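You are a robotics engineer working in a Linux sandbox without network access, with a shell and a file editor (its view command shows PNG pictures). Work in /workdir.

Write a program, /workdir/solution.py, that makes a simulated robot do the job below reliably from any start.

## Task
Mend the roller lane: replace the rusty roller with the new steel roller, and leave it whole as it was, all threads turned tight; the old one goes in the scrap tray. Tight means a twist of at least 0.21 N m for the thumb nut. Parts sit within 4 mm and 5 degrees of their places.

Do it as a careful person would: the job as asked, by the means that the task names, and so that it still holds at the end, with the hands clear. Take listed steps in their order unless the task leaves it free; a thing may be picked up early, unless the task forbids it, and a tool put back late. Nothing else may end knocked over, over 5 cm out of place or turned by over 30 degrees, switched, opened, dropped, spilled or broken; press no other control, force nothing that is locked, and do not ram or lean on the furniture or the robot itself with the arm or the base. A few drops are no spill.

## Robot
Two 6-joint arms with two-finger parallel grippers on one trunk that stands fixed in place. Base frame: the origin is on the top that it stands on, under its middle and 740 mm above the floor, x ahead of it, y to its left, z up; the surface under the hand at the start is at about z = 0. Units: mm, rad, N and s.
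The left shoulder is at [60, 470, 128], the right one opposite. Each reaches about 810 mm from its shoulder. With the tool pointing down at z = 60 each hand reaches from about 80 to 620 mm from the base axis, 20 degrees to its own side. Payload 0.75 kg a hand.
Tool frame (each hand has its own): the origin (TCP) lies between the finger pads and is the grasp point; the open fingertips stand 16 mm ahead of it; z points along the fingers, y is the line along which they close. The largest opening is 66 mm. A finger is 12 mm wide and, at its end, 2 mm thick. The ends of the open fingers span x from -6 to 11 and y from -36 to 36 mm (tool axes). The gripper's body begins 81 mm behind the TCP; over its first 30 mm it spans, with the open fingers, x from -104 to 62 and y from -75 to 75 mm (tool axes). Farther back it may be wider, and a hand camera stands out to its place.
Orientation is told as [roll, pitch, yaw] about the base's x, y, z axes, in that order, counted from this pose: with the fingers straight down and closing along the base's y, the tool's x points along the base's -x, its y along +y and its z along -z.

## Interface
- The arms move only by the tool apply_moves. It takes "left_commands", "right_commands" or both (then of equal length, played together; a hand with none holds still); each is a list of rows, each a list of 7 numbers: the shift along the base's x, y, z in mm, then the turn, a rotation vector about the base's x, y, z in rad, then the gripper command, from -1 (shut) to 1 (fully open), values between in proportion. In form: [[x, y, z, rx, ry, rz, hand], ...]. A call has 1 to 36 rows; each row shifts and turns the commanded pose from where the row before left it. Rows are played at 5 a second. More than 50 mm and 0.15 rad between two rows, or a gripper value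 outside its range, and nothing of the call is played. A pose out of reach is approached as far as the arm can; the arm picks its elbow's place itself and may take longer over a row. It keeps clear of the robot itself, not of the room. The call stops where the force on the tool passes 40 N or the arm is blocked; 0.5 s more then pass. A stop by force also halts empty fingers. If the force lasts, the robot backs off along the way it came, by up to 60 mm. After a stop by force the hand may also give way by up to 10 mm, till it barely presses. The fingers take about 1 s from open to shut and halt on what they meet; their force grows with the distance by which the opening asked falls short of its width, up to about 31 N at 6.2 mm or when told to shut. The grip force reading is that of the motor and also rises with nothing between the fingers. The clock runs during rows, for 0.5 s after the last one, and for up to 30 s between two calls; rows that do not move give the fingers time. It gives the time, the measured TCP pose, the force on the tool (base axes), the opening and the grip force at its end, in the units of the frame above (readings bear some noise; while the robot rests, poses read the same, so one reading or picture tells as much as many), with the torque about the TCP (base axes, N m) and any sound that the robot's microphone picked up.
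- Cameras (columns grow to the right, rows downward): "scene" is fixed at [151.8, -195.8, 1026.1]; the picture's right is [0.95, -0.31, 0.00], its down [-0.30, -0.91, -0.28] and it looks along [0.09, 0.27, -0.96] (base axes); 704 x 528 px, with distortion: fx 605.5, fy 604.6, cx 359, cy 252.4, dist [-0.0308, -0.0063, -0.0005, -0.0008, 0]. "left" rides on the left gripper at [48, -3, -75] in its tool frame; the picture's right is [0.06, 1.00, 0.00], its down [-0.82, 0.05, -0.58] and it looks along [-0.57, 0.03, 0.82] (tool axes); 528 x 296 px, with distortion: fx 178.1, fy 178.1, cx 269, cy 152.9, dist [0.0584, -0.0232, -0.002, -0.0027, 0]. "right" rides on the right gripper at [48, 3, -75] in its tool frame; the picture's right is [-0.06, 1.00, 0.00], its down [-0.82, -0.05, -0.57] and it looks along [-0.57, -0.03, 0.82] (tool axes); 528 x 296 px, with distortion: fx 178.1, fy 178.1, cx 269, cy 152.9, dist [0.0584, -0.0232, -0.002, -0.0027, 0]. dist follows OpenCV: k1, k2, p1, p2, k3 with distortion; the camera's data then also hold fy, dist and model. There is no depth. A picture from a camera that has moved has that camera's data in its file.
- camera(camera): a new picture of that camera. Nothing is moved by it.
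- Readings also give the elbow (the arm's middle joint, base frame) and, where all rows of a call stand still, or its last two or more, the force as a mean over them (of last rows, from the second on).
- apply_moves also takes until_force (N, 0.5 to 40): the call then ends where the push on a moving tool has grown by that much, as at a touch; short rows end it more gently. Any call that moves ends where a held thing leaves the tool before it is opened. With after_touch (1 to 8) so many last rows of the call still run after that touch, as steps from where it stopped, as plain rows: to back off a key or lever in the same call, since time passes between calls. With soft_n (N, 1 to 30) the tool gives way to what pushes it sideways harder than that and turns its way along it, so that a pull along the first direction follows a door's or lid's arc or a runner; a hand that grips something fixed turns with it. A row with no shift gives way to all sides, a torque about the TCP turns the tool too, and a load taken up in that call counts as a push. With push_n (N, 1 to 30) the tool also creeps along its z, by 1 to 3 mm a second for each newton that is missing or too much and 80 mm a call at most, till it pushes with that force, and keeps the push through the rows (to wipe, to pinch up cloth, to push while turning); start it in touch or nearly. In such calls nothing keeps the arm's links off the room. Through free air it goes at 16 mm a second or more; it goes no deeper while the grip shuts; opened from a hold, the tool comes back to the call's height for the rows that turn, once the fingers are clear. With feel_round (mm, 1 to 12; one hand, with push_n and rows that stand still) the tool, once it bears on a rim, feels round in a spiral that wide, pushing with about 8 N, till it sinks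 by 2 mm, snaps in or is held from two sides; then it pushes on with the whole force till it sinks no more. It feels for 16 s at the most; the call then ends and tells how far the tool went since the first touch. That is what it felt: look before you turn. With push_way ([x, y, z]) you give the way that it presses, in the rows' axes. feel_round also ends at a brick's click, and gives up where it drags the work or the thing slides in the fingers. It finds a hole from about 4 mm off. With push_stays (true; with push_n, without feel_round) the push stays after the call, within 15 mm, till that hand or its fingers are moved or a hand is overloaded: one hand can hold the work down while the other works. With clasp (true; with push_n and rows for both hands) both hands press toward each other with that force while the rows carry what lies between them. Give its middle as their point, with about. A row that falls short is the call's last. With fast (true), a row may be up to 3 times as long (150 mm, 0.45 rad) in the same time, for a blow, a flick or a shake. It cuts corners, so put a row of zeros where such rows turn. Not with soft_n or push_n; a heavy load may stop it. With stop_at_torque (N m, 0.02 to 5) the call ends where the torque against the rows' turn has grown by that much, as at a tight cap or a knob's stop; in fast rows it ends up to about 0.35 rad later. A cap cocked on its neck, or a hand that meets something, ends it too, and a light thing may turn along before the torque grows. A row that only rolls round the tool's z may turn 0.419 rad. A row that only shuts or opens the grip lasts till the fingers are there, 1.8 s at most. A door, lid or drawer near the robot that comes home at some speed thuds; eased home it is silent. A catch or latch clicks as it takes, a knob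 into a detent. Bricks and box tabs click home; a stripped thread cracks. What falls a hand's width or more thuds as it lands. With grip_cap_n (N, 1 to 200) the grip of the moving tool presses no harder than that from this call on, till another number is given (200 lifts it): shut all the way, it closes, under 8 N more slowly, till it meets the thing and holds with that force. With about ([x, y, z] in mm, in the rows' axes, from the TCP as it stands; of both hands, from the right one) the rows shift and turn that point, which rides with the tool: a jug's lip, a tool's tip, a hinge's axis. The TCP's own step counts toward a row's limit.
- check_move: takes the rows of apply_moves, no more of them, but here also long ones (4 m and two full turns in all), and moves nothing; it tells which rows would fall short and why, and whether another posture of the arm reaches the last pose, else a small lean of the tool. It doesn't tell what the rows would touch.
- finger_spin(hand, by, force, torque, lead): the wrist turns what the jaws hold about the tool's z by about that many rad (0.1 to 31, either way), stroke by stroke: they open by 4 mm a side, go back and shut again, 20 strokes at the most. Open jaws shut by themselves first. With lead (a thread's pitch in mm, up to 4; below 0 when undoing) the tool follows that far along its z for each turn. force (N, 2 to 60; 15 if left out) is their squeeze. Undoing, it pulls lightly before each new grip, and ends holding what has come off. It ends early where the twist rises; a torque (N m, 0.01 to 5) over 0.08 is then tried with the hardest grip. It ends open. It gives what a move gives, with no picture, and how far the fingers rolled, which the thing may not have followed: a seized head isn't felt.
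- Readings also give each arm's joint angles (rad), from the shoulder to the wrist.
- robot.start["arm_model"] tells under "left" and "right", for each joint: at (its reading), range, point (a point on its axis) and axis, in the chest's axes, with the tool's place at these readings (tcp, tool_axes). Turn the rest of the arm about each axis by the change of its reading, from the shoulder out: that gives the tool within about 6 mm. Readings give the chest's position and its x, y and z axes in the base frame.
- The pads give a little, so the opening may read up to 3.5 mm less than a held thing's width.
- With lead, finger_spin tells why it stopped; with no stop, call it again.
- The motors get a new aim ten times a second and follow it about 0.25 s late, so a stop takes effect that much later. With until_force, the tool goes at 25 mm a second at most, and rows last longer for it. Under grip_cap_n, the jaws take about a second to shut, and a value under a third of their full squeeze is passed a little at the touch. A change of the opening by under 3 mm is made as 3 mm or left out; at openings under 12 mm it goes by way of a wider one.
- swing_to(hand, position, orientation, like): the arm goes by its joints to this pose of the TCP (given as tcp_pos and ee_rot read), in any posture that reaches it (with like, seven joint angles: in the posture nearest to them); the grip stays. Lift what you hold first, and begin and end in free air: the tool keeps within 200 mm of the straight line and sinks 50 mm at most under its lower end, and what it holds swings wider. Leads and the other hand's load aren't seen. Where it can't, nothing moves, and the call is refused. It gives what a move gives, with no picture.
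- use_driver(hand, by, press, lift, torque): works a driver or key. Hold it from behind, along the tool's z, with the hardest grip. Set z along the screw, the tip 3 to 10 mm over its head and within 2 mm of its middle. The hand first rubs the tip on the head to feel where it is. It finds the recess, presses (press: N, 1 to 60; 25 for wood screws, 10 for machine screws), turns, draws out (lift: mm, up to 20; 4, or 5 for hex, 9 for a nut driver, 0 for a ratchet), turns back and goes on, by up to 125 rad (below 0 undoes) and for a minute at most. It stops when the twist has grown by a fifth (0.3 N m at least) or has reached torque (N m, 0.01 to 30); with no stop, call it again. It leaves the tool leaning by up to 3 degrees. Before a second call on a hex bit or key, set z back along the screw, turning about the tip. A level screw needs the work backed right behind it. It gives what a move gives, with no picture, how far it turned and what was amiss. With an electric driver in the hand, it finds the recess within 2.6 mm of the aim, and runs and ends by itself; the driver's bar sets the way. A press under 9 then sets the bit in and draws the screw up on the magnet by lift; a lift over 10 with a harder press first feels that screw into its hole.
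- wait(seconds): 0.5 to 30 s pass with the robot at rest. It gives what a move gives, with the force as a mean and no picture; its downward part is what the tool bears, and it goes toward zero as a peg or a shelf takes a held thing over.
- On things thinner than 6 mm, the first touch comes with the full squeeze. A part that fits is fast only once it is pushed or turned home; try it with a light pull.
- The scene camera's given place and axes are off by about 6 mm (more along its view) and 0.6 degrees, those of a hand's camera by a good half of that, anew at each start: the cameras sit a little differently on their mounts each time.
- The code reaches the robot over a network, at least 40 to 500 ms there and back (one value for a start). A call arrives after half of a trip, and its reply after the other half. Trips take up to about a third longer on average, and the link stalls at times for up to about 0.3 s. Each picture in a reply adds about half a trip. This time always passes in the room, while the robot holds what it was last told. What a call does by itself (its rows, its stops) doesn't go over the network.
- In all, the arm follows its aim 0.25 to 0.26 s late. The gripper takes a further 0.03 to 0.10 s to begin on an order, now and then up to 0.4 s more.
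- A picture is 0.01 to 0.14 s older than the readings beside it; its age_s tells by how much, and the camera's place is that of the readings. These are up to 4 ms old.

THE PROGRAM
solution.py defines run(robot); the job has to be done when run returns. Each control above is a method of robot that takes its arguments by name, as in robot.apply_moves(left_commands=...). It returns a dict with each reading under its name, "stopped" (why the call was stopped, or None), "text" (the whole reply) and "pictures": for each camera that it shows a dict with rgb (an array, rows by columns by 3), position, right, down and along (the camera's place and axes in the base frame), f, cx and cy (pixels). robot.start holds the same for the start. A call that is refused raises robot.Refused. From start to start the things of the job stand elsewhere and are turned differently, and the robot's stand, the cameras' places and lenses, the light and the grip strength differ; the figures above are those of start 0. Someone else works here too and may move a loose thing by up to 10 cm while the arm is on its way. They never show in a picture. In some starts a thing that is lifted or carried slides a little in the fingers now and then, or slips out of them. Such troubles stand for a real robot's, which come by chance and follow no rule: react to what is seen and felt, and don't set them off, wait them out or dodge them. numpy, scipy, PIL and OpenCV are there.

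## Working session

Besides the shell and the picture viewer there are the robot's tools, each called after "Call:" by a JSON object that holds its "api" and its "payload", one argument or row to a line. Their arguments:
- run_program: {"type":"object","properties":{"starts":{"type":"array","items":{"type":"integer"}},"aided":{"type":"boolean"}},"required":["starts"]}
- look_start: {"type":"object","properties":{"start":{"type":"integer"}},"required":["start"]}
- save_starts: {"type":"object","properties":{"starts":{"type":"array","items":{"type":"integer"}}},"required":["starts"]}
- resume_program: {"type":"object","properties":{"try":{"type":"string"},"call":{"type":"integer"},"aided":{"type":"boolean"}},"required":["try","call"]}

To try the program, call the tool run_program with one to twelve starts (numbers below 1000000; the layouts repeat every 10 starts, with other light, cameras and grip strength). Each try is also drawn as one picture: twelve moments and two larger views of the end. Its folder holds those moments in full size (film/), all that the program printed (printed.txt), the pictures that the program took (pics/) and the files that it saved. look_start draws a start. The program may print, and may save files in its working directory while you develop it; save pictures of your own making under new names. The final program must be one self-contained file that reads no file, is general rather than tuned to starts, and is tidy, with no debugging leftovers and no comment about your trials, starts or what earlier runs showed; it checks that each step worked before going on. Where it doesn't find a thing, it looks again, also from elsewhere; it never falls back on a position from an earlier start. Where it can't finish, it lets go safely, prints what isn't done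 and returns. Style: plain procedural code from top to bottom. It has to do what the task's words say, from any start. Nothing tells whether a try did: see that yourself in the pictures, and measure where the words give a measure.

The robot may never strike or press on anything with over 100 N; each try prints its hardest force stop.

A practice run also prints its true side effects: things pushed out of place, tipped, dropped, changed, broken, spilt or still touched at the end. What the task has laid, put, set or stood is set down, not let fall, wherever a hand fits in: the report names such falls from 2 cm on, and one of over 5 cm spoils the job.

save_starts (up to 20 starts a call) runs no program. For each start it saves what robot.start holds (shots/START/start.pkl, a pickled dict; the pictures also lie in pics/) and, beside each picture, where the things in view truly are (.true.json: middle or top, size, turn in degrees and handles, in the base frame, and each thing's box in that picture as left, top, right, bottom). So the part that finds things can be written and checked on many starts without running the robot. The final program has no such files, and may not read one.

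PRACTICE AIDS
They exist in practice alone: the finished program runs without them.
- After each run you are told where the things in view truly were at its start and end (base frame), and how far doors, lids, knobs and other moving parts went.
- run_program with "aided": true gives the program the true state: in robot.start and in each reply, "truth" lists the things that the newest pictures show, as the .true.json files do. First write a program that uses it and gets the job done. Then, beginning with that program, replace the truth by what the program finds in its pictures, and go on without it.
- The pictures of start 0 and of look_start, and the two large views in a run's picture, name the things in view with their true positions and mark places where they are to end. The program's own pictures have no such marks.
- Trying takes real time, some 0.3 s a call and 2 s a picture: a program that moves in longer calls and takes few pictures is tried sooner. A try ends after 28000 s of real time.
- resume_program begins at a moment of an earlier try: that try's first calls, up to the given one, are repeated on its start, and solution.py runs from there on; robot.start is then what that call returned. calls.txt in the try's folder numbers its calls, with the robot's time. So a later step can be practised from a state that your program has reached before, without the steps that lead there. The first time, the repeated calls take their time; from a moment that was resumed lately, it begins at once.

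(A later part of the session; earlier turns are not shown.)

Call:
{"api": "run_program", "payload": {
  "starts": [400,401,402,403,404,405,406,407,408,409,410,414],
  "aided": false
}}

```text
start 400: the program ran to its end; ended at 1337 s after 1004 calls; force stops 0; side effects: none; picture: runs/055_start400/film.png
truly, at the start (base frame, mm): roller lane frame middle [199.0, 149.0, 51.0], turned -91.0 degrees; steel roller middle [203.0, 286.0, 45.0], turned -91.0 degrees; steel roller middle [201.0, 231.0, 45.0], turned -91.0 degrees; steel roller middle [200.0, 176.0, 45.0], turned -91.0 degrees; steel roller middle [355.0, -76.0, 30.0], turned -90.0 degrees; steel roller middle [197.0, 66.0, 45.0], turned -91.0 degrees; steel roller middle [196.0, 11.0, 45.0], turned -91.0 degrees; guide rail middle [114.0, 151.0, 75.0], turned -91.0 degrees; keeper bar middle [285.0, 146.0, 56.0], turned -91.0 degrees; guide rail middle [285.0, 146.0, 75.0], turned -91.0 degrees; thumb nut middle [114.0, 151.0, 96.0], turned -91.0 degrees; thumb nut middle [285.0, 146.0, 96.0], turned -91.0 degrees; rusty roller middle [199.0, 121.0, 45.0], turned -91.0 degrees; scrap tray top [351.0, -203.0, 4.0], turned -105.0 degrees; scrap tray middle [351.0, -203.0, 18.0], turned -105.0 degrees; roller lane leaflet middle [650.0, 113.0, 133.0], turned -87.0 degrees
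truly, at the end (base frame, mm): roller lane frame middle [199.0, 149.0, 51.0], turned -91.0 degrees; steel roller middle [203.0, 285.0, 45.0], turned -91.0 degrees; steel roller middle [201.0, 230.0, 45.0], turned -91.0 degrees; steel roller middle [200.0, 175.0, 45.0], turned -91.0 degrees; steel roller middle [200.0, 120.0, 45.0], turned -92.0 degrees; steel roller middle [197.0, 65.0, 45.0], turned -91.0 degrees; steel roller middle [196.0, 11.0, 45.0], turned -91.0 degrees; keeper bar middle [113.0, 152.0, 56.0], turned -92.0 degrees; guide rail middle [114.0, 151.0, 75.0], turned -91.0 degrees; keeper bar middle [285.0, 146.0, 56.0], turned -91.0 degrees; guide rail middle [285.0, 146.0, 75.0], turned -91.0 degrees; thumb nut middle [114.0, 151.0, 96.0], turned 38.0 degrees; thumb nut middle [285.0, 146.0, 96.0], turned 36.0 degrees; rusty roller middle [349.0, -204.0, 20.0], turned -105.0 degrees; scrap tray top [351.0, -203.0, 4.0], turned -105.0 degrees
The lane is mended, and the rusty roller is in the scrap tray.

start 401: the program ran to its end; ended at 1662 s after 1009 calls; force stops 0; side effects: none; picture: runs/055_start401/film.png
truly, at the start (base frame, mm): roller lane frame middle [297.0, 263.0, 51.0], turned -111.0 degrees; steel roller middle [346.0, 392.0, 45.0], turned -111.0 degrees; steel roller middle [327.0, 340.0, 45.0], turned -111.0 degrees; steel roller middle [307.0, 289.0, 45.0], turned -111.0 degrees; steel roller middle [355.0, -76.0, 30.0], turned -90.0 degrees; steel roller middle [268.0, 186.0, 45.0], turned -111.0 degrees; steel roller middle [248.0, 135.0, 45.0], turned -111.0 degrees; keeper bar middle [217.0, 294.0, 56.0], turned -111.0 degrees; guide rail middle [217.0, 294.0, 75.0], turned -111.0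 degrees; keeper bar middle [377.0, 233.0, 56.0], turned -111.0 degrees; guide rail middle [377.0, 233.0, 75.0], turned -111.0 degrees; thumb nut middle [217.0, 294.0, 96.0], turned -111.0 degrees; thumb nut middle [377.0, 233.0, 96.0], turned -111.0 degrees; rusty roller middle [287.0, 238.0, 45.0], turned -111.0 degrees; scrap tray top [412.0, -179.0, 4.0], turned -83.0 degrees; scrap tray middle [412.0, -179.0, 18.0], turned -83.0 degrees
truly, at the end (base frame, mm): roller lane frame middle [297.0, 263.0, 51.0], turned -111.0 degrees; steel roller middle [347.0, 392.0, 45.0], turned -111.0 degrees; steel roller middle [327.0, 341.0, 45.0], turned -111.0 degrees; steel roller middle [307.0, 289.0, 45.0], turned -111.0 degrees; steel roller middle [288.0, 237.0, 45.0], turned -111.0 degrees; steel roller middle [268.0, 187.0, 45.0], turned -111.0 degrees; steel roller middle [248.0, 135.0, 45.0], turned -111.0 degrees; keeper bar middle [217.0, 295.0, 56.0], turned -111.0 degrees; guide rail middle [217.0, 294.0, 75.0], turned -111.0 degrees; keeper bar middle [378.0, 232.0, 56.0], turned -111.0 degrees; guide rail middle [377.0, 233.0, 75.0], turned -111.0 degrees; thumb nut middle [217.0, 294.0, 96.0], turned 16.0 degrees; thumb nut middle [377.0, 233.0, 96.0], turned 19.0 degrees; rusty roller middle [403.0, -186.0, 20.0], turned -84.0 degrees; scrap tray top [412.0, -179.0, 4.0], turned -83.0 degrees
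The lane is mended, and the rusty roller is in the scrap tray.

start 402: the program ran to its end; ended at 1487 s after 1090 calls; force stops 0; side effects: none; picture: runs/055_start402/film.png
truly, at the start (base frame, mm): roller lane frame middle [335.0, 227.0, 51.0], turned -95.0 degrees; steel roller middle [347.0, 364.0, 45.0], turned -95.0 degrees; steel roller middle [342.0, 309.0, 45.0], turned -95.0 degrees; steel roller middle [338.0, 254.0, 45.0], turned -95.0 degrees; steel roller middle [355.0, -76.0, 30.0], turned -90.0 degrees; steel roller middle [328.0, 145.0, 45.0], turned -95.0 degrees; steel roller middle [323.0, 90.0, 45.0], turned -95.0 degrees; keeper bar middle [250.0, 234.0, 56.0], turned -95.0 degrees; guide rail middle [250.0, 234.0, 75.0], turned -95.0 degrees; keeper bar middle [420.0, 220.0, 56.0], turned -95.0 degrees; guide rail middle [420.0, 220.0, 75.0], turned -95.0 degrees; thumb nut middle [250.0, 234.0, 96.0], turned -95.0 degrees; thumb nut middle [420.0, 220.0, 96.0], turned -95.0 degrees; rusty roller middle [333.0, 200.0, 45.0], turned -95.0 degrees; scrap tray top [467.0, -214.0, 4.0], turned -96.0 degrees; roller lane leaflet middle [608.0, 169.0, 133.0], turned -87.0 degrees
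truly, at the end (base frame, mm): roller lane frame middle [335.0, 227.0, 51.0], turned -95.0 degrees; steel roller middle [347.0, 363.0, 45.0], turned -95.0 degrees; steel roller middle [342.0, 309.0, 45.0], turned -95.0 degrees; steel roller middle [337.0, 254.0, 45.0], turned -95.0 degrees; steel roller middle [333.0, 199.0, 45.0], turned -95.0 degrees; steel roller middle [328.0, 144.0, 45.0], turned -95.0 degrees; steel roller middle [323.0, 89.0, 45.0], turned -95.0 degrees; keeper bar middle [251.0, 234.0, 56.0], turned -95.0 degrees; guide rail middle [250.0, 234.0, 75.0], turned -95.0 degrees; keeper bar middle [420.0, 220.0, 56.0], turned -95.0 degrees; guide rail middle [420.0, 219.0, 75.0], turned -95.0 degrees; thumb nut middle [250.0, 234.0, 96.0], turned 33.0 degrees; thumb nut middle [420.0, 220.0, 96.0], turned 34.0 degrees; rusty roller middle [467.0, -219.0, 20.0], turned -97.0 degrees; scrap tray top [467.0, -214.0, 4.0], turned -96.0 degrees
Trouble: the far keeper bar is not where it was.
The lane is mended, and the rusty roller is in the scrap tray.

start 403: the program ran to its end; ended at 1895 s after 1057 calls; force stops 0; side effects: none; picture: runs/055_start403/film.png
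truly, at the start (base frame, mm): roller lane frame middle [275.0, 218.0, 51.0], turned -77.0 degrees; steel roller middle [245.0, 352.0, 45.0], turned -77.0 degrees; steel roller middle [257.0, 298.0, 45.0], turned -77.0 degrees; steel roller middle [269.0, 245.0, 45.0], turned -77.0 degrees; steel roller middle [255.0, -76.0, 30.0], turned -90.0 degrees; steel roller middle [294.0, 138.0, 45.0], turned -77.0 degrees; steel roller middle [306.0, 84.0, 45.0], turned -77.0 degrees; keeper bar middle [192.0, 199.0, 56.0], turned -77.0 degrees; guide rail middle [192.0, 199.0, 75.0], turned -77.0 degrees; keeper bar middle [359.0, 237.0, 56.0], turned -77.0 degrees; guide rail middle [359.0, 237.0, 75.0], turned -77.0 degrees; thumb nut middle [192.0, 199.0, 96.0], turned -77.0 degrees; thumb nut middle [359.0, 237.0, 96.0], turned -77.0 degrees; rusty roller middle [281.0, 191.0, 45.0], turned -77.0 degrees; scrap tray top [223.0, -178.0, 4.0], turned -95.0 degrees; scrap tray middle [223.0, -178.0, 18.0], turned -95.0 degrees
truly, at the end (base frame, mm): roller lane frame middle [275.0, 218.0, 51.0], turned -77.0 degrees; steel roller middle [245.0, 351.0, 45.0], turned -77.0 degrees; steel roller middle [257.0, 298.0, 45.0], turned -77.0 degrees; steel roller middle [269.0, 244.0, 45.0], turned -77.0 degrees; steel roller middle [282.0, 191.0, 45.0], turned -77.0 degrees; steel roller middle [294.0, 137.0, 45.0], turned -77.0 degrees; steel roller middle [306.0, 83.0, 45.0], turned -77.0 degrees; keeper bar middle [192.0, 198.0, 56.0], turned -77.0 degrees; guide rail middle [192.0, 198.0, 75.0], turned -77.0 degrees; keeper bar middle [359.0, 238.0, 56.0], turned -77.0 degrees; guide rail middle [358.0, 237.0, 75.0], turned -77.0 degrees; thumb nut middle [192.0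, 199.0, 96.0], turned 57.0 degrees; thumb nut middle [359.0, 237.0, 96.0], turned 56.0 degrees; rusty roller middle [222.0, -179.0, 20.0], turned -95.0 degrees; scrap tray top [223.0, -177.0, 4.0], turned -95.0 degrees
Trouble: the near guide rail is not where it was.
The lane is mended, and the rusty roller is in the scrap tray.

start 404: the program ran to its end; ended at 1649 s after 992 calls; force stops 0; side effects: none; picture: runs/055_start404/film.png
truly, at the start (base frame, mm): roller lane frame middle [232.0, 165.0, 51.0], turned -66.0 degrees; steel roller middle [176.0, 290.0, 45.0], turned -66.0 degrees; steel roller middle [198.0, 240.0, 45.0], turned -66.0 degrees; steel roller middle [220.0, 190.0, 45.0], turned -66.0 degrees; steel roller middle [255.0, -76.0, 30.0], turned -90.0 degrees; steel roller middle [265.0, 89.0, 45.0], turned -66.0 degrees; steel roller middle [287.0, 39.0, 45.0], turned -66.0 degrees; keeper bar middle [153.0, 130.0, 56.0], turned -66.0 degrees; guide rail middle [153.0, 130.0, 75.0], turned -66.0 degrees; keeper bar middle [310.0, 199.0, 56.0], turned -66.0 degrees; guide rail middle [310.0, 199.0, 75.0], turned -66.0 degrees; thumb nut middle [153.0, 130.0, 96.0], turned -66.0 degrees; thumb nut middle [310.0, 199.0, 96.0], turned -66.0 degrees; rusty roller middle [243.0, 139.0, 45.0], turned -66.0 degrees; scrap tray top [389.0, -192.0, 4.0], turned -86.0 degrees; roller lane leaflet middle [541.0, 102.0, 133.0], turned -90.0 degrees
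truly, at the end (base frame, mm): roller lane frame middle [232.0, 165.0, 51.0], turned -66.0 degrees; steel roller middle [176.0, 290.0, 45.0], turned -66.0 degrees; steel roller middle [198.0, 239.0, 45.0], turned -66.0 degrees; steel roller middle [221.0, 189.0, 45.0], turned -66.0 degrees; steel roller middle [242.0, 138.0, 45.0], turned -66.0 degrees; steel roller middle [265.0, 89.0, 45.0], turned -66.0 degrees; steel roller middle [287.0, 38.0, 45.0], turned -66.0 degrees; keeper bar middle [152.0, 130.0, 56.0], turned -66.0 degrees; guide rail middle [153.0, 130.0, 75.0], turned -66.0 degrees; keeper bar middle [309.0, 200.0, 56.0], turned -66.0 degrees; guide rail middle [309.0, 200.0, 75.0], turned -66.0 degrees; thumb nut middle [153.0, 130.0, 96.0], turned 70.0 degrees; thumb nut middle [310.0, 199.0, 96.0], turned 61.0 degrees; rusty roller middle [389.0, -195.0, 20.0], turned -87.0 degrees; scrap tray top [389.0, -192.0, 4.0], turned -86.0 degrees
The lane is mended, and the rusty roller is in the scrap tray.

start 405: the program ran to its end; ended at 1955 s after 1412 calls; force stops 0; side effects: none; picture: runs/055_start405/film.png
truly, at the start (base frame, mm): roller lane frame middle [295.0, 213.0, 51.0], turned -74.0 degrees; steel roller middle [257.0, 345.0, 45.0], turned -74.0 degrees; steel roller middle [272.0, 292.0, 45.0], turned -74.0 degrees; steel roller middle [288.0, 240.0, 45.0], turned -74.0 degrees; steel roller middle [255.0, -76.0, 30.0], turned -90.0 degrees; steel roller middle [318.0, 134.0, 45.0], turned -74.0 degrees; steel roller middle [333.0, 81.0, 45.0], turned -74.0 degrees; keeper bar middle [213.0, 190.0, 56.0], turned -74.0 degrees; guide rail middle [213.0, 190.0, 75.0], turned -74.0 degrees; keeper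 bar middle [377.0, 237.0, 56.0], turned -74.0 degrees; guide rail middle [377.0, 237.0, 75.0], turned -74.0 degrees; thumb nut middle [213.0, 190.0, 96.0], turned -74.0 degrees; thumb nut middle [377.0, 237.0, 96.0], turned -74.0 degrees; rusty roller middle [303.0, 187.0, 45.0], turned -74.0 degrees; scrap tray top [146.0, -214.0, 4.0], turned -73.0 degrees; scrap tray middle [146.0, -214.0, 18.0], turned -73.0 degrees
truly, at the end (base frame, mm): roller lane frame middle [295.0, 213.0, 51.0], turned -74.0 degrees; steel roller middle [258.0, 346.0, 45.0], turned -74.0 degrees; steel roller middle [273.0, 293.0, 45.0], turned -74.0 degrees; steel roller middle [288.0, 240.0, 45.0], turned -74.0 degrees; steel roller middle [303.0, 186.0, 45.0], turned -74.0 degrees; steel roller middle [318.0, 134.0, 45.0], turned -74.0 degrees; steel roller middle [333.0, 82.0, 45.0], turned -74.0 degrees; keeper bar middle [212.0, 189.0, 56.0], turned -74.0 degrees; guide rail middle [213.0, 189.0, 75.0], turned -74.0 degrees; keeper bar middle [377.0, 236.0, 56.0], turned -74.0 degrees; guide rail middle [377.0, 236.0, 75.0], turned -74.0 degrees; thumb nut middle [213.0, 189.0, 96.0], turned 100.0 degrees; thumb nut middle [377.0, 237.0, 96.0], turned 58.0 degrees; rusty roller middle [143.0, -215.0, 20.0], turned -73.0 degrees; scrap tray top [146.0, -214.0, 4.0], turned -73.0 degrees
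Trouble: the near guide rail slipped out of the fingers.
The lane is mended, and the rusty roller is in the scrap tray.

start 406: the program ran to its end; ended at 1563 s after 1054 calls; force stops 0; side effects: none; picture: runs/055_start406/film.png
truly, at the start (base frame, mm): roller lane frame middle [280.0, 237.0, 51.0], turned -100.0 degrees; steel roller middle [303.0, 373.0, 45.0], turned -100.0 degrees; steel roller middle [294.0, 319.0, 45.0], turned -100.0 degrees; steel roller middle [284.0, 264.0, 45.0], turned -100.0 degrees; steel roller middle [355.0, -76.0, 30.0], turned -90.0 degrees; steel roller middle [265.0, 156.0, 45.0], turned -100.0 degrees; steel roller middle [256.0, 102.0, 45.0], turned -100.0 degrees; keeper bar middle [195.0, 252.0, 56.0], turned -100.0 degrees; guide rail middle [195.0, 252.0, 75.0], turned -100.0 degrees; keeper bar middle [364.0, 222.0, 56.0], turned -100.0 degrees; guide rail middle [364.0, 222.0, 75.0], turned -100.0 degrees; thumb nut middle [195.0, 252.0, 96.0], turned -100.0 degrees; thumb nut middle [364.0, 222.0, 96.0], turned -100.0 degrees; rusty roller middle [275.0, 210.0, 45.0], turned -100.0 degrees; scrap tray top [423.0, -192.0, 4.0], turned -94.0 degrees; scrap tray middle [423.0, -192.0, 18.0], turned -94.0 degrees
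truly, at the end (base frame, mm): roller lane frame middle [280.0, 237.0, 51.0], turned -100.0 degrees; steel roller middle [303.0, 372.0, 45.0], turned -100.0 degrees; steel roller middle [294.0, 318.0, 45.0], turned -100.0 degrees; steel roller middle [284.0, 264.0, 45.0], turned -100.0 degrees; steel roller middle [276.0, 210.0, 45.0], turned -100.0 degrees; steel roller middle [265.0, 155.0, 45.0], turned -100.0 degrees; steel roller middle [256.0, 101.0, 45.0], turned -100.0 degrees; keeper bar middle [196.0, 251.0, 56.0], turned -100.0 degrees; guide rail middle [196.0, 251.0, 75.0], turned -100.0 degrees; keeper bar middle [363.0, 223.0, 56.0], turned -100.0 degrees; guide rail middle [365.0, 223.0, 75.0], turned -100.0 degrees; thumb nut middle [195.0, 252.0, 96.0], turned 30.0 degrees; thumb nut middle [364.0, 222.0, 96.0], turned 26.0 degrees; rusty roller middle [421.0, -196.0, 20.0], turned -95.0 degrees; scrap tray top [423.0, -192.0, 4.0], turned -94.0 degrees
Trouble: the near keeper bar slipped out of the fingers.
Trouble: the new roller's place is out of the left arm's reach.
The lane is mended, and the rusty roller is in the scrap tray.

start 407: the program ran to its end; ended at 1542 s after 991 calls; force stops 0; side effects: none; picture: runs/055_start407/film.png
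truly, at the start (base frame, mm): roller lane frame middle [234.0, 192.0, 51.0], turned -89.0 degrees; steel roller middle [232.0, 330.0, 45.0], turned -89.0 degrees; steel roller middle [233.0, 275.0, 45.0], turned -89.0 degrees; steel roller middle [234.0, 220.0, 45.0], turned -89.0 degrees; steel roller middle [355.0, -76.0, 30.0], turned -90.0 degrees; steel roller middle [236.0, 110.0, 45.0], turned -89.0 degrees; steel roller middle [237.0, 55.0, 45.0], turned -89.0 degrees; keeper bar middle [149.0, 191.0, 56.0], turned -89.0 degrees; guide rail middle [149.0, 191.0, 75.0], turned -89.0 degrees; keeper bar middle [320.0, 194.0, 56.0], turned -89.0 degrees; guide rail middle [320.0, 194.0, 75.0], turned -89.0 degrees; thumb nut middle [149.0, 191.0, 96.0], turned -89.0 degrees; thumb nut middle [320.0, 194.0, 96.0], turned -89.0 degrees; rusty roller middle [235.0, 165.0, 45.0], turned -89.0 degrees; scrap tray top [342.0, -186.0, 4.0], turned -85.0 degrees; scrap tray middle [342.0, -186.0, 18.0], turned -85.0 degrees
truly, at the end (base frame, mm): roller lane frame middle [234.0, 192.0, 51.0], turned -89.0 degrees; steel roller middle [232.0, 330.0, 45.0], turned -89.0 degrees; steel roller middle [233.0, 275.0, 45.0], turned -89.0 degrees; steel roller middle [234.0, 220.0, 45.0], turned -89.0 degrees; steel roller middle [233.0, 165.0, 45.0], turned -89.0 degrees; steel roller middle [236.0, 110.0, 45.0], turned -89.0 degrees; steel roller middle [236.0, 55.0, 45.0], turned -89.0 degrees; keeper bar middle [148.0, 191.0, 56.0], turned -89.0 degrees; guide rail middle [149.0, 190.0, 75.0], turned -89.0 degrees; keeper bar middle [320.0, 194.0, 56.0], turned -89.0 degrees; guide rail middle [319.0, 194.0, 75.0], turned -89.0 degrees; thumb nut middle [149.0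, 191.0, 96.0], turned -15.0 degrees; thumb nut middle [320.0, 194.0, 96.0], turned 37.0 degrees; rusty roller middle [341.0, -191.0, 20.0], turned -86.0 degrees; scrap tray top [342.0, -186.0, 4.0], turned -85.0 degrees
The lane is mended, and the rusty roller is in the scrap tray.

start 408: the program ran to its end; ended at 1543 s after 939 calls; force stops 0; side effects: none; picture: runs/055_start408/film.png
truly, at the start (base frame, mm): roller lane frame middle [287.0, 287.0, 51.0], turned -94.0 degrees; steel roller middle [296.0, 424.0, 45.0], turned -94.0 degrees; steel roller middle [292.0, 369.0, 45.0], turned -94.0 degrees; steel roller middle [289.0, 314.0, 45.0], turned -94.0 degrees; steel roller middle [255.0, -76.0, 30.0], turned -90.0 degrees; steel roller middle [281.0, 204.0, 45.0], turned -94.0 degrees; steel roller middle [278.0, 149.0, 45.0], turned -94.0 degrees; keeper bar middle [201.0, 292.0, 56.0], turned -94.0 degrees; guide rail middle [201.0, 292.0, 75.0], turned -94.0 degrees; keeper bar middle [372.0, 281.0, 56.0], turned -94.0 degrees; guide rail middle [372.0, 281.0, 75.0], turned -94.0 degrees; thumb nut middle [201.0, 292.0, 96.0], turned -94.0 degrees; thumb nut middle [372.0, 281.0, 96.0], turned -94.0 degrees; rusty roller middle [285.0, 259.0, 45.0], turned -94.0 degrees; scrap tray top [277.0, -169.0, 4.0], turned -86.0 degrees; scrap tray middle [277.0, -169.0, 18.0], turned -86.0 degrees
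truly, at the end (base frame, mm): roller lane frame middle [287.0, 287.0, 51.0], turned -94.0 degrees; steel roller middle [296.0, 423.0, 45.0], turned -94.0 degrees; steel roller middle [292.0, 368.0, 45.0], turned -94.0 degrees; steel roller middle [289.0, 313.0, 45.0], turned -94.0 degrees; steel roller middle [286.0, 259.0, 45.0], turned -94.0 degrees; steel roller middle [281.0, 204.0, 45.0], turned -94.0 degrees; steel roller middle [278.0, 149.0, 45.0], turned -94.0 degrees; keeper bar middle [202.0, 292.0, 56.0], turned -94.0 degrees; guide rail middle [202.0, 291.0, 75.0], turned -94.0 degrees; keeper bar middle [372.0, 280.0, 56.0], turned -94.0 degrees; guide rail middle [373.0, 280.0, 75.0], turned -94.0 degrees; thumb nut middle [202.0, 292.0, 96.0], turned 36.0 degrees; thumb nut middle [372.0, 281.0, 96.0], turned 36.0 degrees; rusty roller middle [280.0, -177.0, 20.0], turned -88.0 degrees; scrap tray top [277.0, -169.0, 4.0], turned -86.0 degrees
The lane is mended, and the rusty roller is in the scrap tray.

start 409: the program ran to its end; ended at 1690 s after 1087 calls; force stops 0; side effects: none; picture: runs/055_start409/film.png
truly, at the start (base frame, mm): roller lane frame middle [397.0, 387.0, 51.0], turned -121.0 degrees; steel roller middle [468.0, 506.0, 45.0], turned -121.0 degrees; steel roller middle [440.0, 458.0, 45.0], turned -121.0 degrees; steel roller middle [412.0, 411.0, 45.0], turned -121.0 degrees; steel roller middle [355.0, -76.0, 30.0], turned -90.0 degrees; steel roller middle [355.0, 316.0, 45.0], turned -121.0 degrees; steel roller middle [327.0, 269.0, 45.0], turned -121.0 degrees; keeper bar middle [324.0, 431.0, 56.0], turned -121.0 degrees; guide rail middle [324.0, 431.0, 75.0], turned -121.0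 degrees; keeper bar middle [471.0, 344.0, 56.0], turned -121.0 degrees; guide rail middle [471.0, 344.0, 75.0], turned -121.0 degrees; thumb nut middle [324.0, 431.0, 96.0], turned -121.0 degrees; thumb nut middle [471.0, 344.0, 96.0], turned -121.0 degrees; rusty roller middle [383.0, 364.0, 45.0], turned -121.0 degrees; scrap tray top [277.0, -182.0, 4.0], turned 103.0 degrees; scrap tray middle [277.0, -182.0, 18.0], turned 103.0 degrees
truly, at the end (base frame, mm): roller lane frame middle [397.0, 387.0, 51.0], turned -121.0 degrees; steel roller middle [467.0, 505.0, 45.0], turned -121.0 degrees; steel roller middle [439.0, 458.0, 45.0], turned -121.0 degrees; steel roller middle [411.0, 410.0, 45.0], turned -121.0 degrees; steel roller middle [384.0, 364.0, 45.0], turned -121.0 degrees; steel roller middle [355.0, 316.0, 45.0], turned -121.0 degrees; steel roller middle [327.0, 269.0, 45.0], turned -121.0 degrees; keeper bar middle [325.0, 431.0, 56.0], turned -121.0 degrees; guide rail middle [323.0, 430.0, 75.0], turned -120.0 degrees; keeper bar middle [470.0, 344.0, 56.0], turned -121.0 degrees; guide rail middle [470.0, 343.0, 75.0], turned -121.0 degrees; thumb nut middle [324.0, 431.0, 96.0], turned -37.0 degrees; thumb nut middle [471.0, 344.0, 96.0], turned -52.0 degrees; rusty roller middle [270.0, -174.0, 20.0], turned -75.0 degrees; scrap tray top [277.0, -182.0, 4.0], turned 103.0 degrees
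Trouble: the new roller's place is out of the left arm's reach.
Trouble: the far thumb nut is not where it was.
The lane is mended, and the rusty roller is in the scrap tray.

start 410: the program ran to its end; ended at 1429 s after 1075 calls; force stops 0; side effects: none; picture: runs/055_start410/film.png
truly, at the start (base frame, mm): roller lane frame middle [199.0, 149.0, 51.0], turned -91.0 degrees; steel roller middle [203.0, 286.0, 45.0], turned -91.0 degrees; steel roller middle [201.0, 231.0, 45.0], turned -91.0 degrees; steel roller middle [200.0, 176.0, 45.0], turned -91.0 degrees; steel roller middle [355.0, -76.0, 30.0], turned -90.0 degrees; steel roller middle [197.0, 66.0, 45.0], turned -91.0 degrees; steel roller middle [196.0, 11.0, 45.0], turned -91.0 degrees; guide rail middle [114.0, 151.0, 75.0], turned -91.0 degrees; keeper bar middle [285.0, 146.0, 56.0], turned -91.0 degrees; guide rail middle [285.0, 146.0, 75.0], turned -91.0 degrees; thumb nut middle [114.0, 151.0, 96.0], turned -91.0 degrees; thumb nut middle [285.0, 146.0, 96.0], turned -91.0 degrees; rusty roller middle [198.0, 121.0, 45.0], turned -91.0 degrees; scrap tray top [351.0, -203.0, 4.0], turned -105.0 degrees; scrap tray middle [351.0, -203.0, 18.0], turned -105.0 degrees; roller lane leaflet middle [650.0, 113.0, 133.0], turned -87.0 degrees
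truly, at the end (base frame, mm): roller lane frame middle [199.0, 149.0, 51.0], turned -91.0 degrees; steel roller middle [203.0, 285.0, 45.0], turned -91.0 degrees; steel roller middle [201.0, 230.0, 45.0], turned -91.0 degrees; steel roller middle [200.0, 176.0, 45.0], turned -91.0 degrees; steel roller middle [200.0, 121.0, 45.0], turned -92.0 degrees; steel roller middle [197.0, 66.0, 45.0], turned -91.0 degrees; steel roller middle [196.0, 11.0, 45.0], turned -91.0 degrees; guide rail middle [113.0, 152.0, 75.0], turned -91.0 degrees; keeper bar middle [285.0, 146.0, 56.0], turned -91.0 degrees; guide rail middle [284.0, 146.0, 75.0], turned -91.0 degrees; thumb nut middle [114.0, 151.0, 96.0], turned 36.0 degrees; thumb nut middle [285.0, 146.0, 96.0], turned 31.0 degrees; rusty roller middle [348.0, -199.0, 20.0], turned -106.0 degrees; scrap tray top [351.0, -203.0, 4.0], turned -105.0 degrees
Trouble: the near keeper bar slipped out of the fingers.
The lane is mended, and the rusty roller is in the scrap tray.

start 414: the program ran to its end; ended at 1349 s after 1001 calls; force stops 0; side effects: none; picture: runs/055_start414/film.png
truly, at the start (base frame, mm): roller lane frame middle [232.0, 165.0, 51.0], turned -66.0 degrees; steel roller middle [176.0, 290.0, 45.0], turned -66.0 degrees; steel roller middle [198.0, 240.0, 45.0], turned -66.0 degrees; steel roller middle [220.0, 190.0, 45.0], turned -66.0 degrees; steel roller middle [255.0, -76.0, 30.0], turned -90.0 degrees; steel roller middle [265.0, 89.0, 45.0], turned -66.0 degrees; steel roller middle [287.0, 39.0, 45.0], turned -66.0 degrees; keeper bar middle [153.0, 130.0, 56.0], turned -66.0 degrees; guide rail middle [153.0, 130.0, 75.0], turned -66.0 degrees; keeper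 bar middle [310.0, 199.0, 56.0], turned -66.0 degrees; guide rail middle [310.0, 199.0, 75.0], turned -66.0 degrees; thumb nut middle [153.0, 130.0, 96.0], turned -66.0 degrees; thumb nut middle [310.0, 199.0, 96.0], turned -66.0 degrees; rusty roller middle [243.0, 139.0, 45.0], turned -66.0 degrees; scrap tray top [389.0, -192.0, 4.0], turned -86.0 degrees; roller lane leaflet middle [541.0, 102.0, 133.0], turned -90.0 degrees
truly, at the end (base frame, mm): roller lane frame middle [232.0, 165.0, 51.0], turned -66.0 degrees; steel roller middle [176.0, 290.0, 45.0], turned -66.0 degrees; steel roller middle [198.0, 239.0, 45.0], turned -66.0 degrees; steel roller middle [221.0, 189.0, 45.0], turned -66.0 degrees; steel roller middle [242.0, 140.0, 45.0], turned -66.0 degrees; steel roller middle [265.0, 89.0, 45.0], turned -66.0 degrees; steel roller middle [288.0, 38.0, 45.0], turned -66.0 degrees; keeper bar middle [154.0, 129.0, 56.0], turned -66.0 degrees; guide rail middle [154.0, 130.0, 75.0], turned -66.0 degrees; keeper bar middle [310.0, 199.0, 56.0], turned -66.0 degrees; guide rail middle [310.0, 198.0, 75.0], turned -66.0 degrees; thumb nut middle [153.0, 130.0, 96.0], turned 71.0 degrees; thumb nut middle [310.0, 199.0, 96.0], turned 66.0 degrees; rusty roller middle [390.0, -192.0, 20.0], turned -87.0 degrees; scrap tray top [389.0, -192.0, 4.0], turned -86.0 degrees
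The lane is mended, and the rusty roller is in the scrap tray.
```

View /workdir/runs/055_start410/film.png

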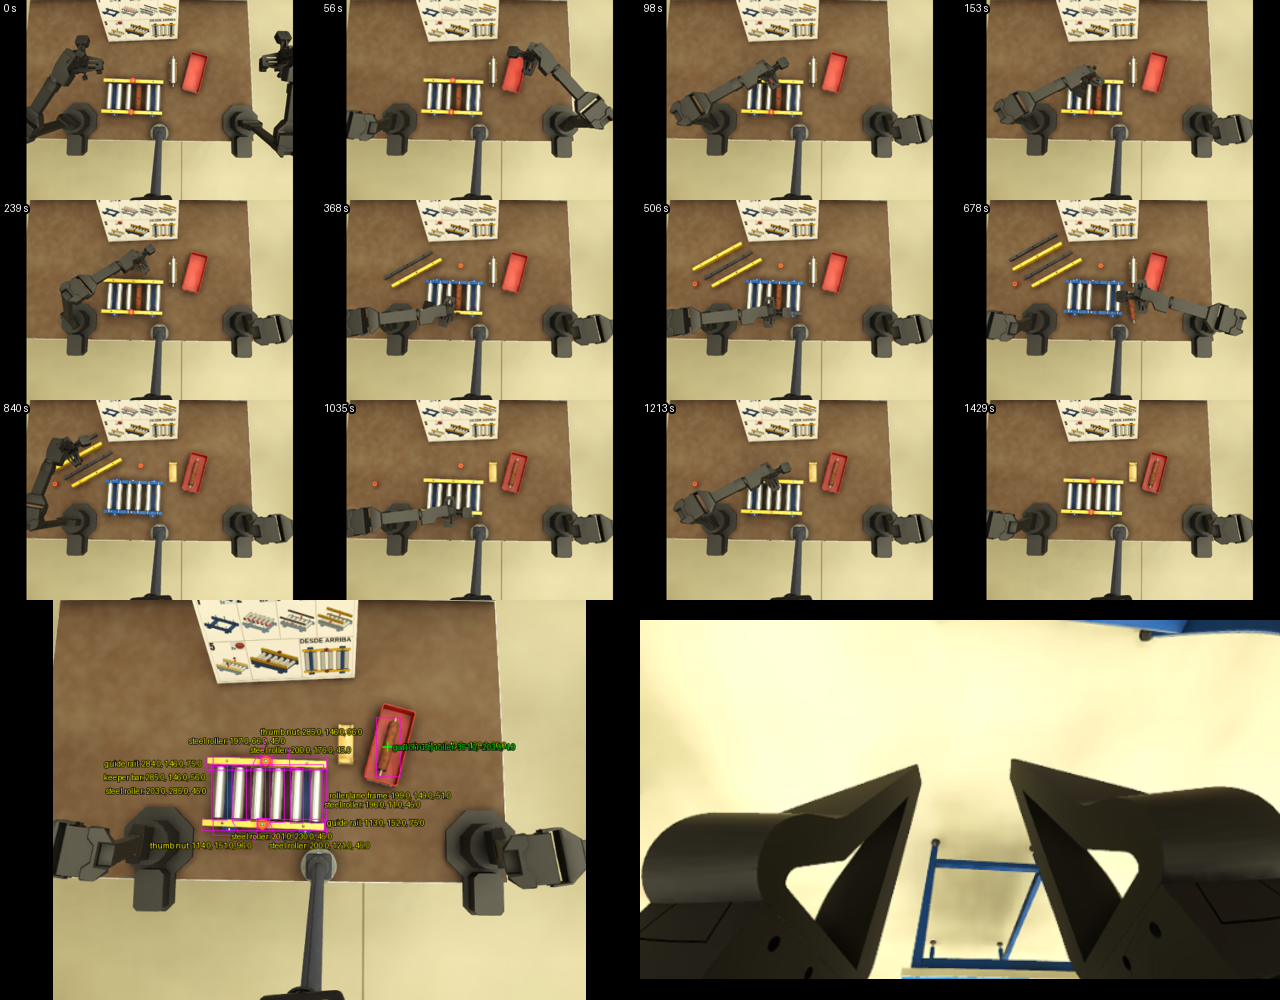

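View /workdir/runs/055_start405/film.png

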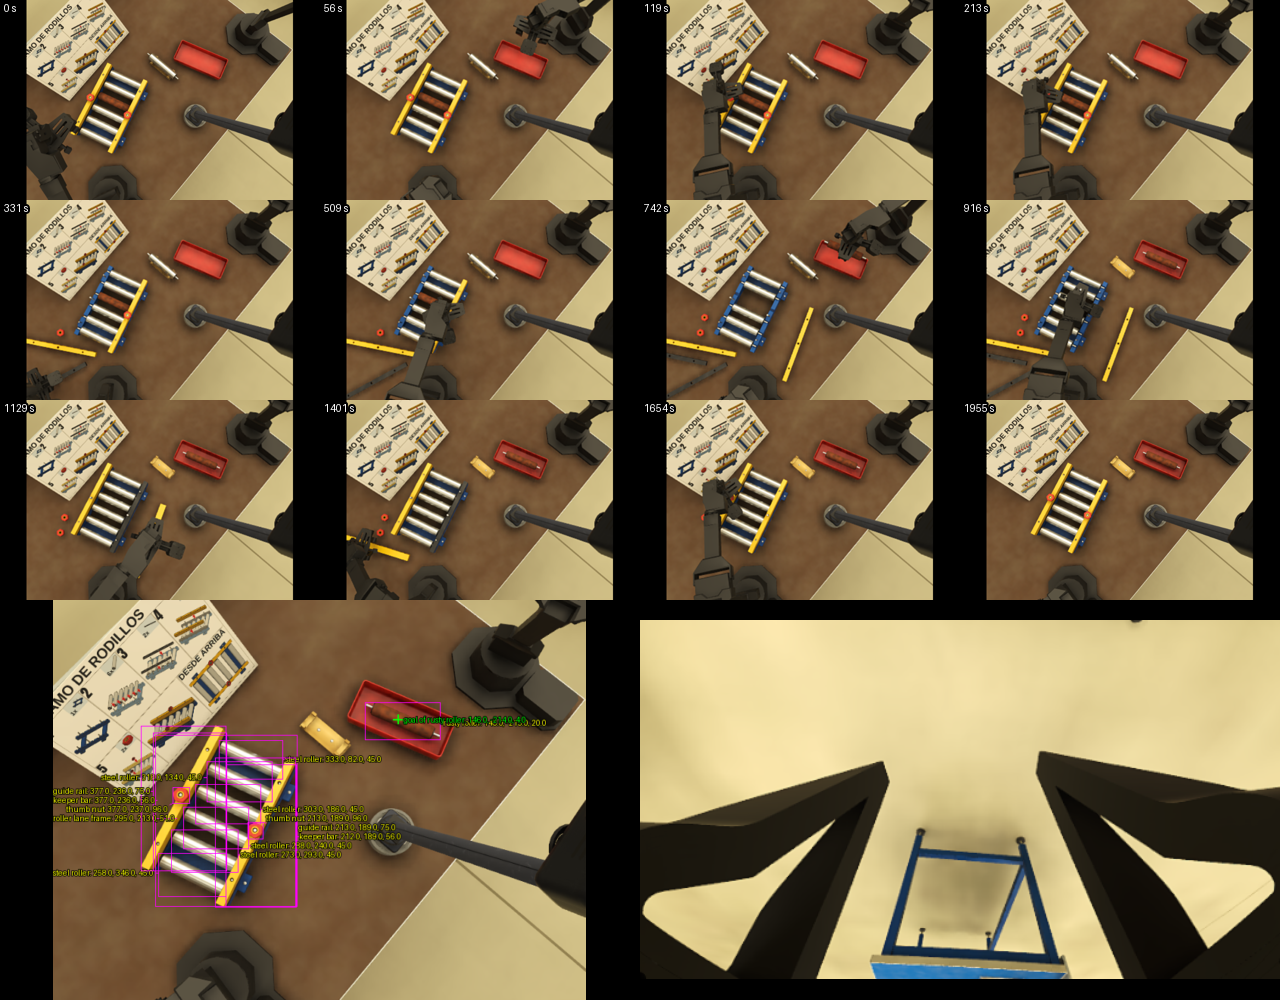

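```bash
cd /workdir && md5sum solution.py runs/055_start414/solution.py && ls runs/055_start410/pics/*.png | sort -t/ -k4 -n | tail -4 && ls runs/055_start410/film
```

```text
dd9eaa2ca79b2443b4225352e2bd02b7  solution.py
dd9eaa2ca79b2443b4225352e2bd02b7  runs/055_start414/solution.py
runs/055_start410/pics/1083_left.png
runs/055_start410/pics/1092_left.png
runs/055_start410/pics/1104_left.png
runs/055_start410/pics/1116_left.png
00_0s.png
01_56s.png
02_98s.png
03_153s.png
04_239s.png
05_368s.png
06_506s.png
07_678s.png
08_840s.png
09_1035s.png
10_1213s.png
11_1429s.png
```

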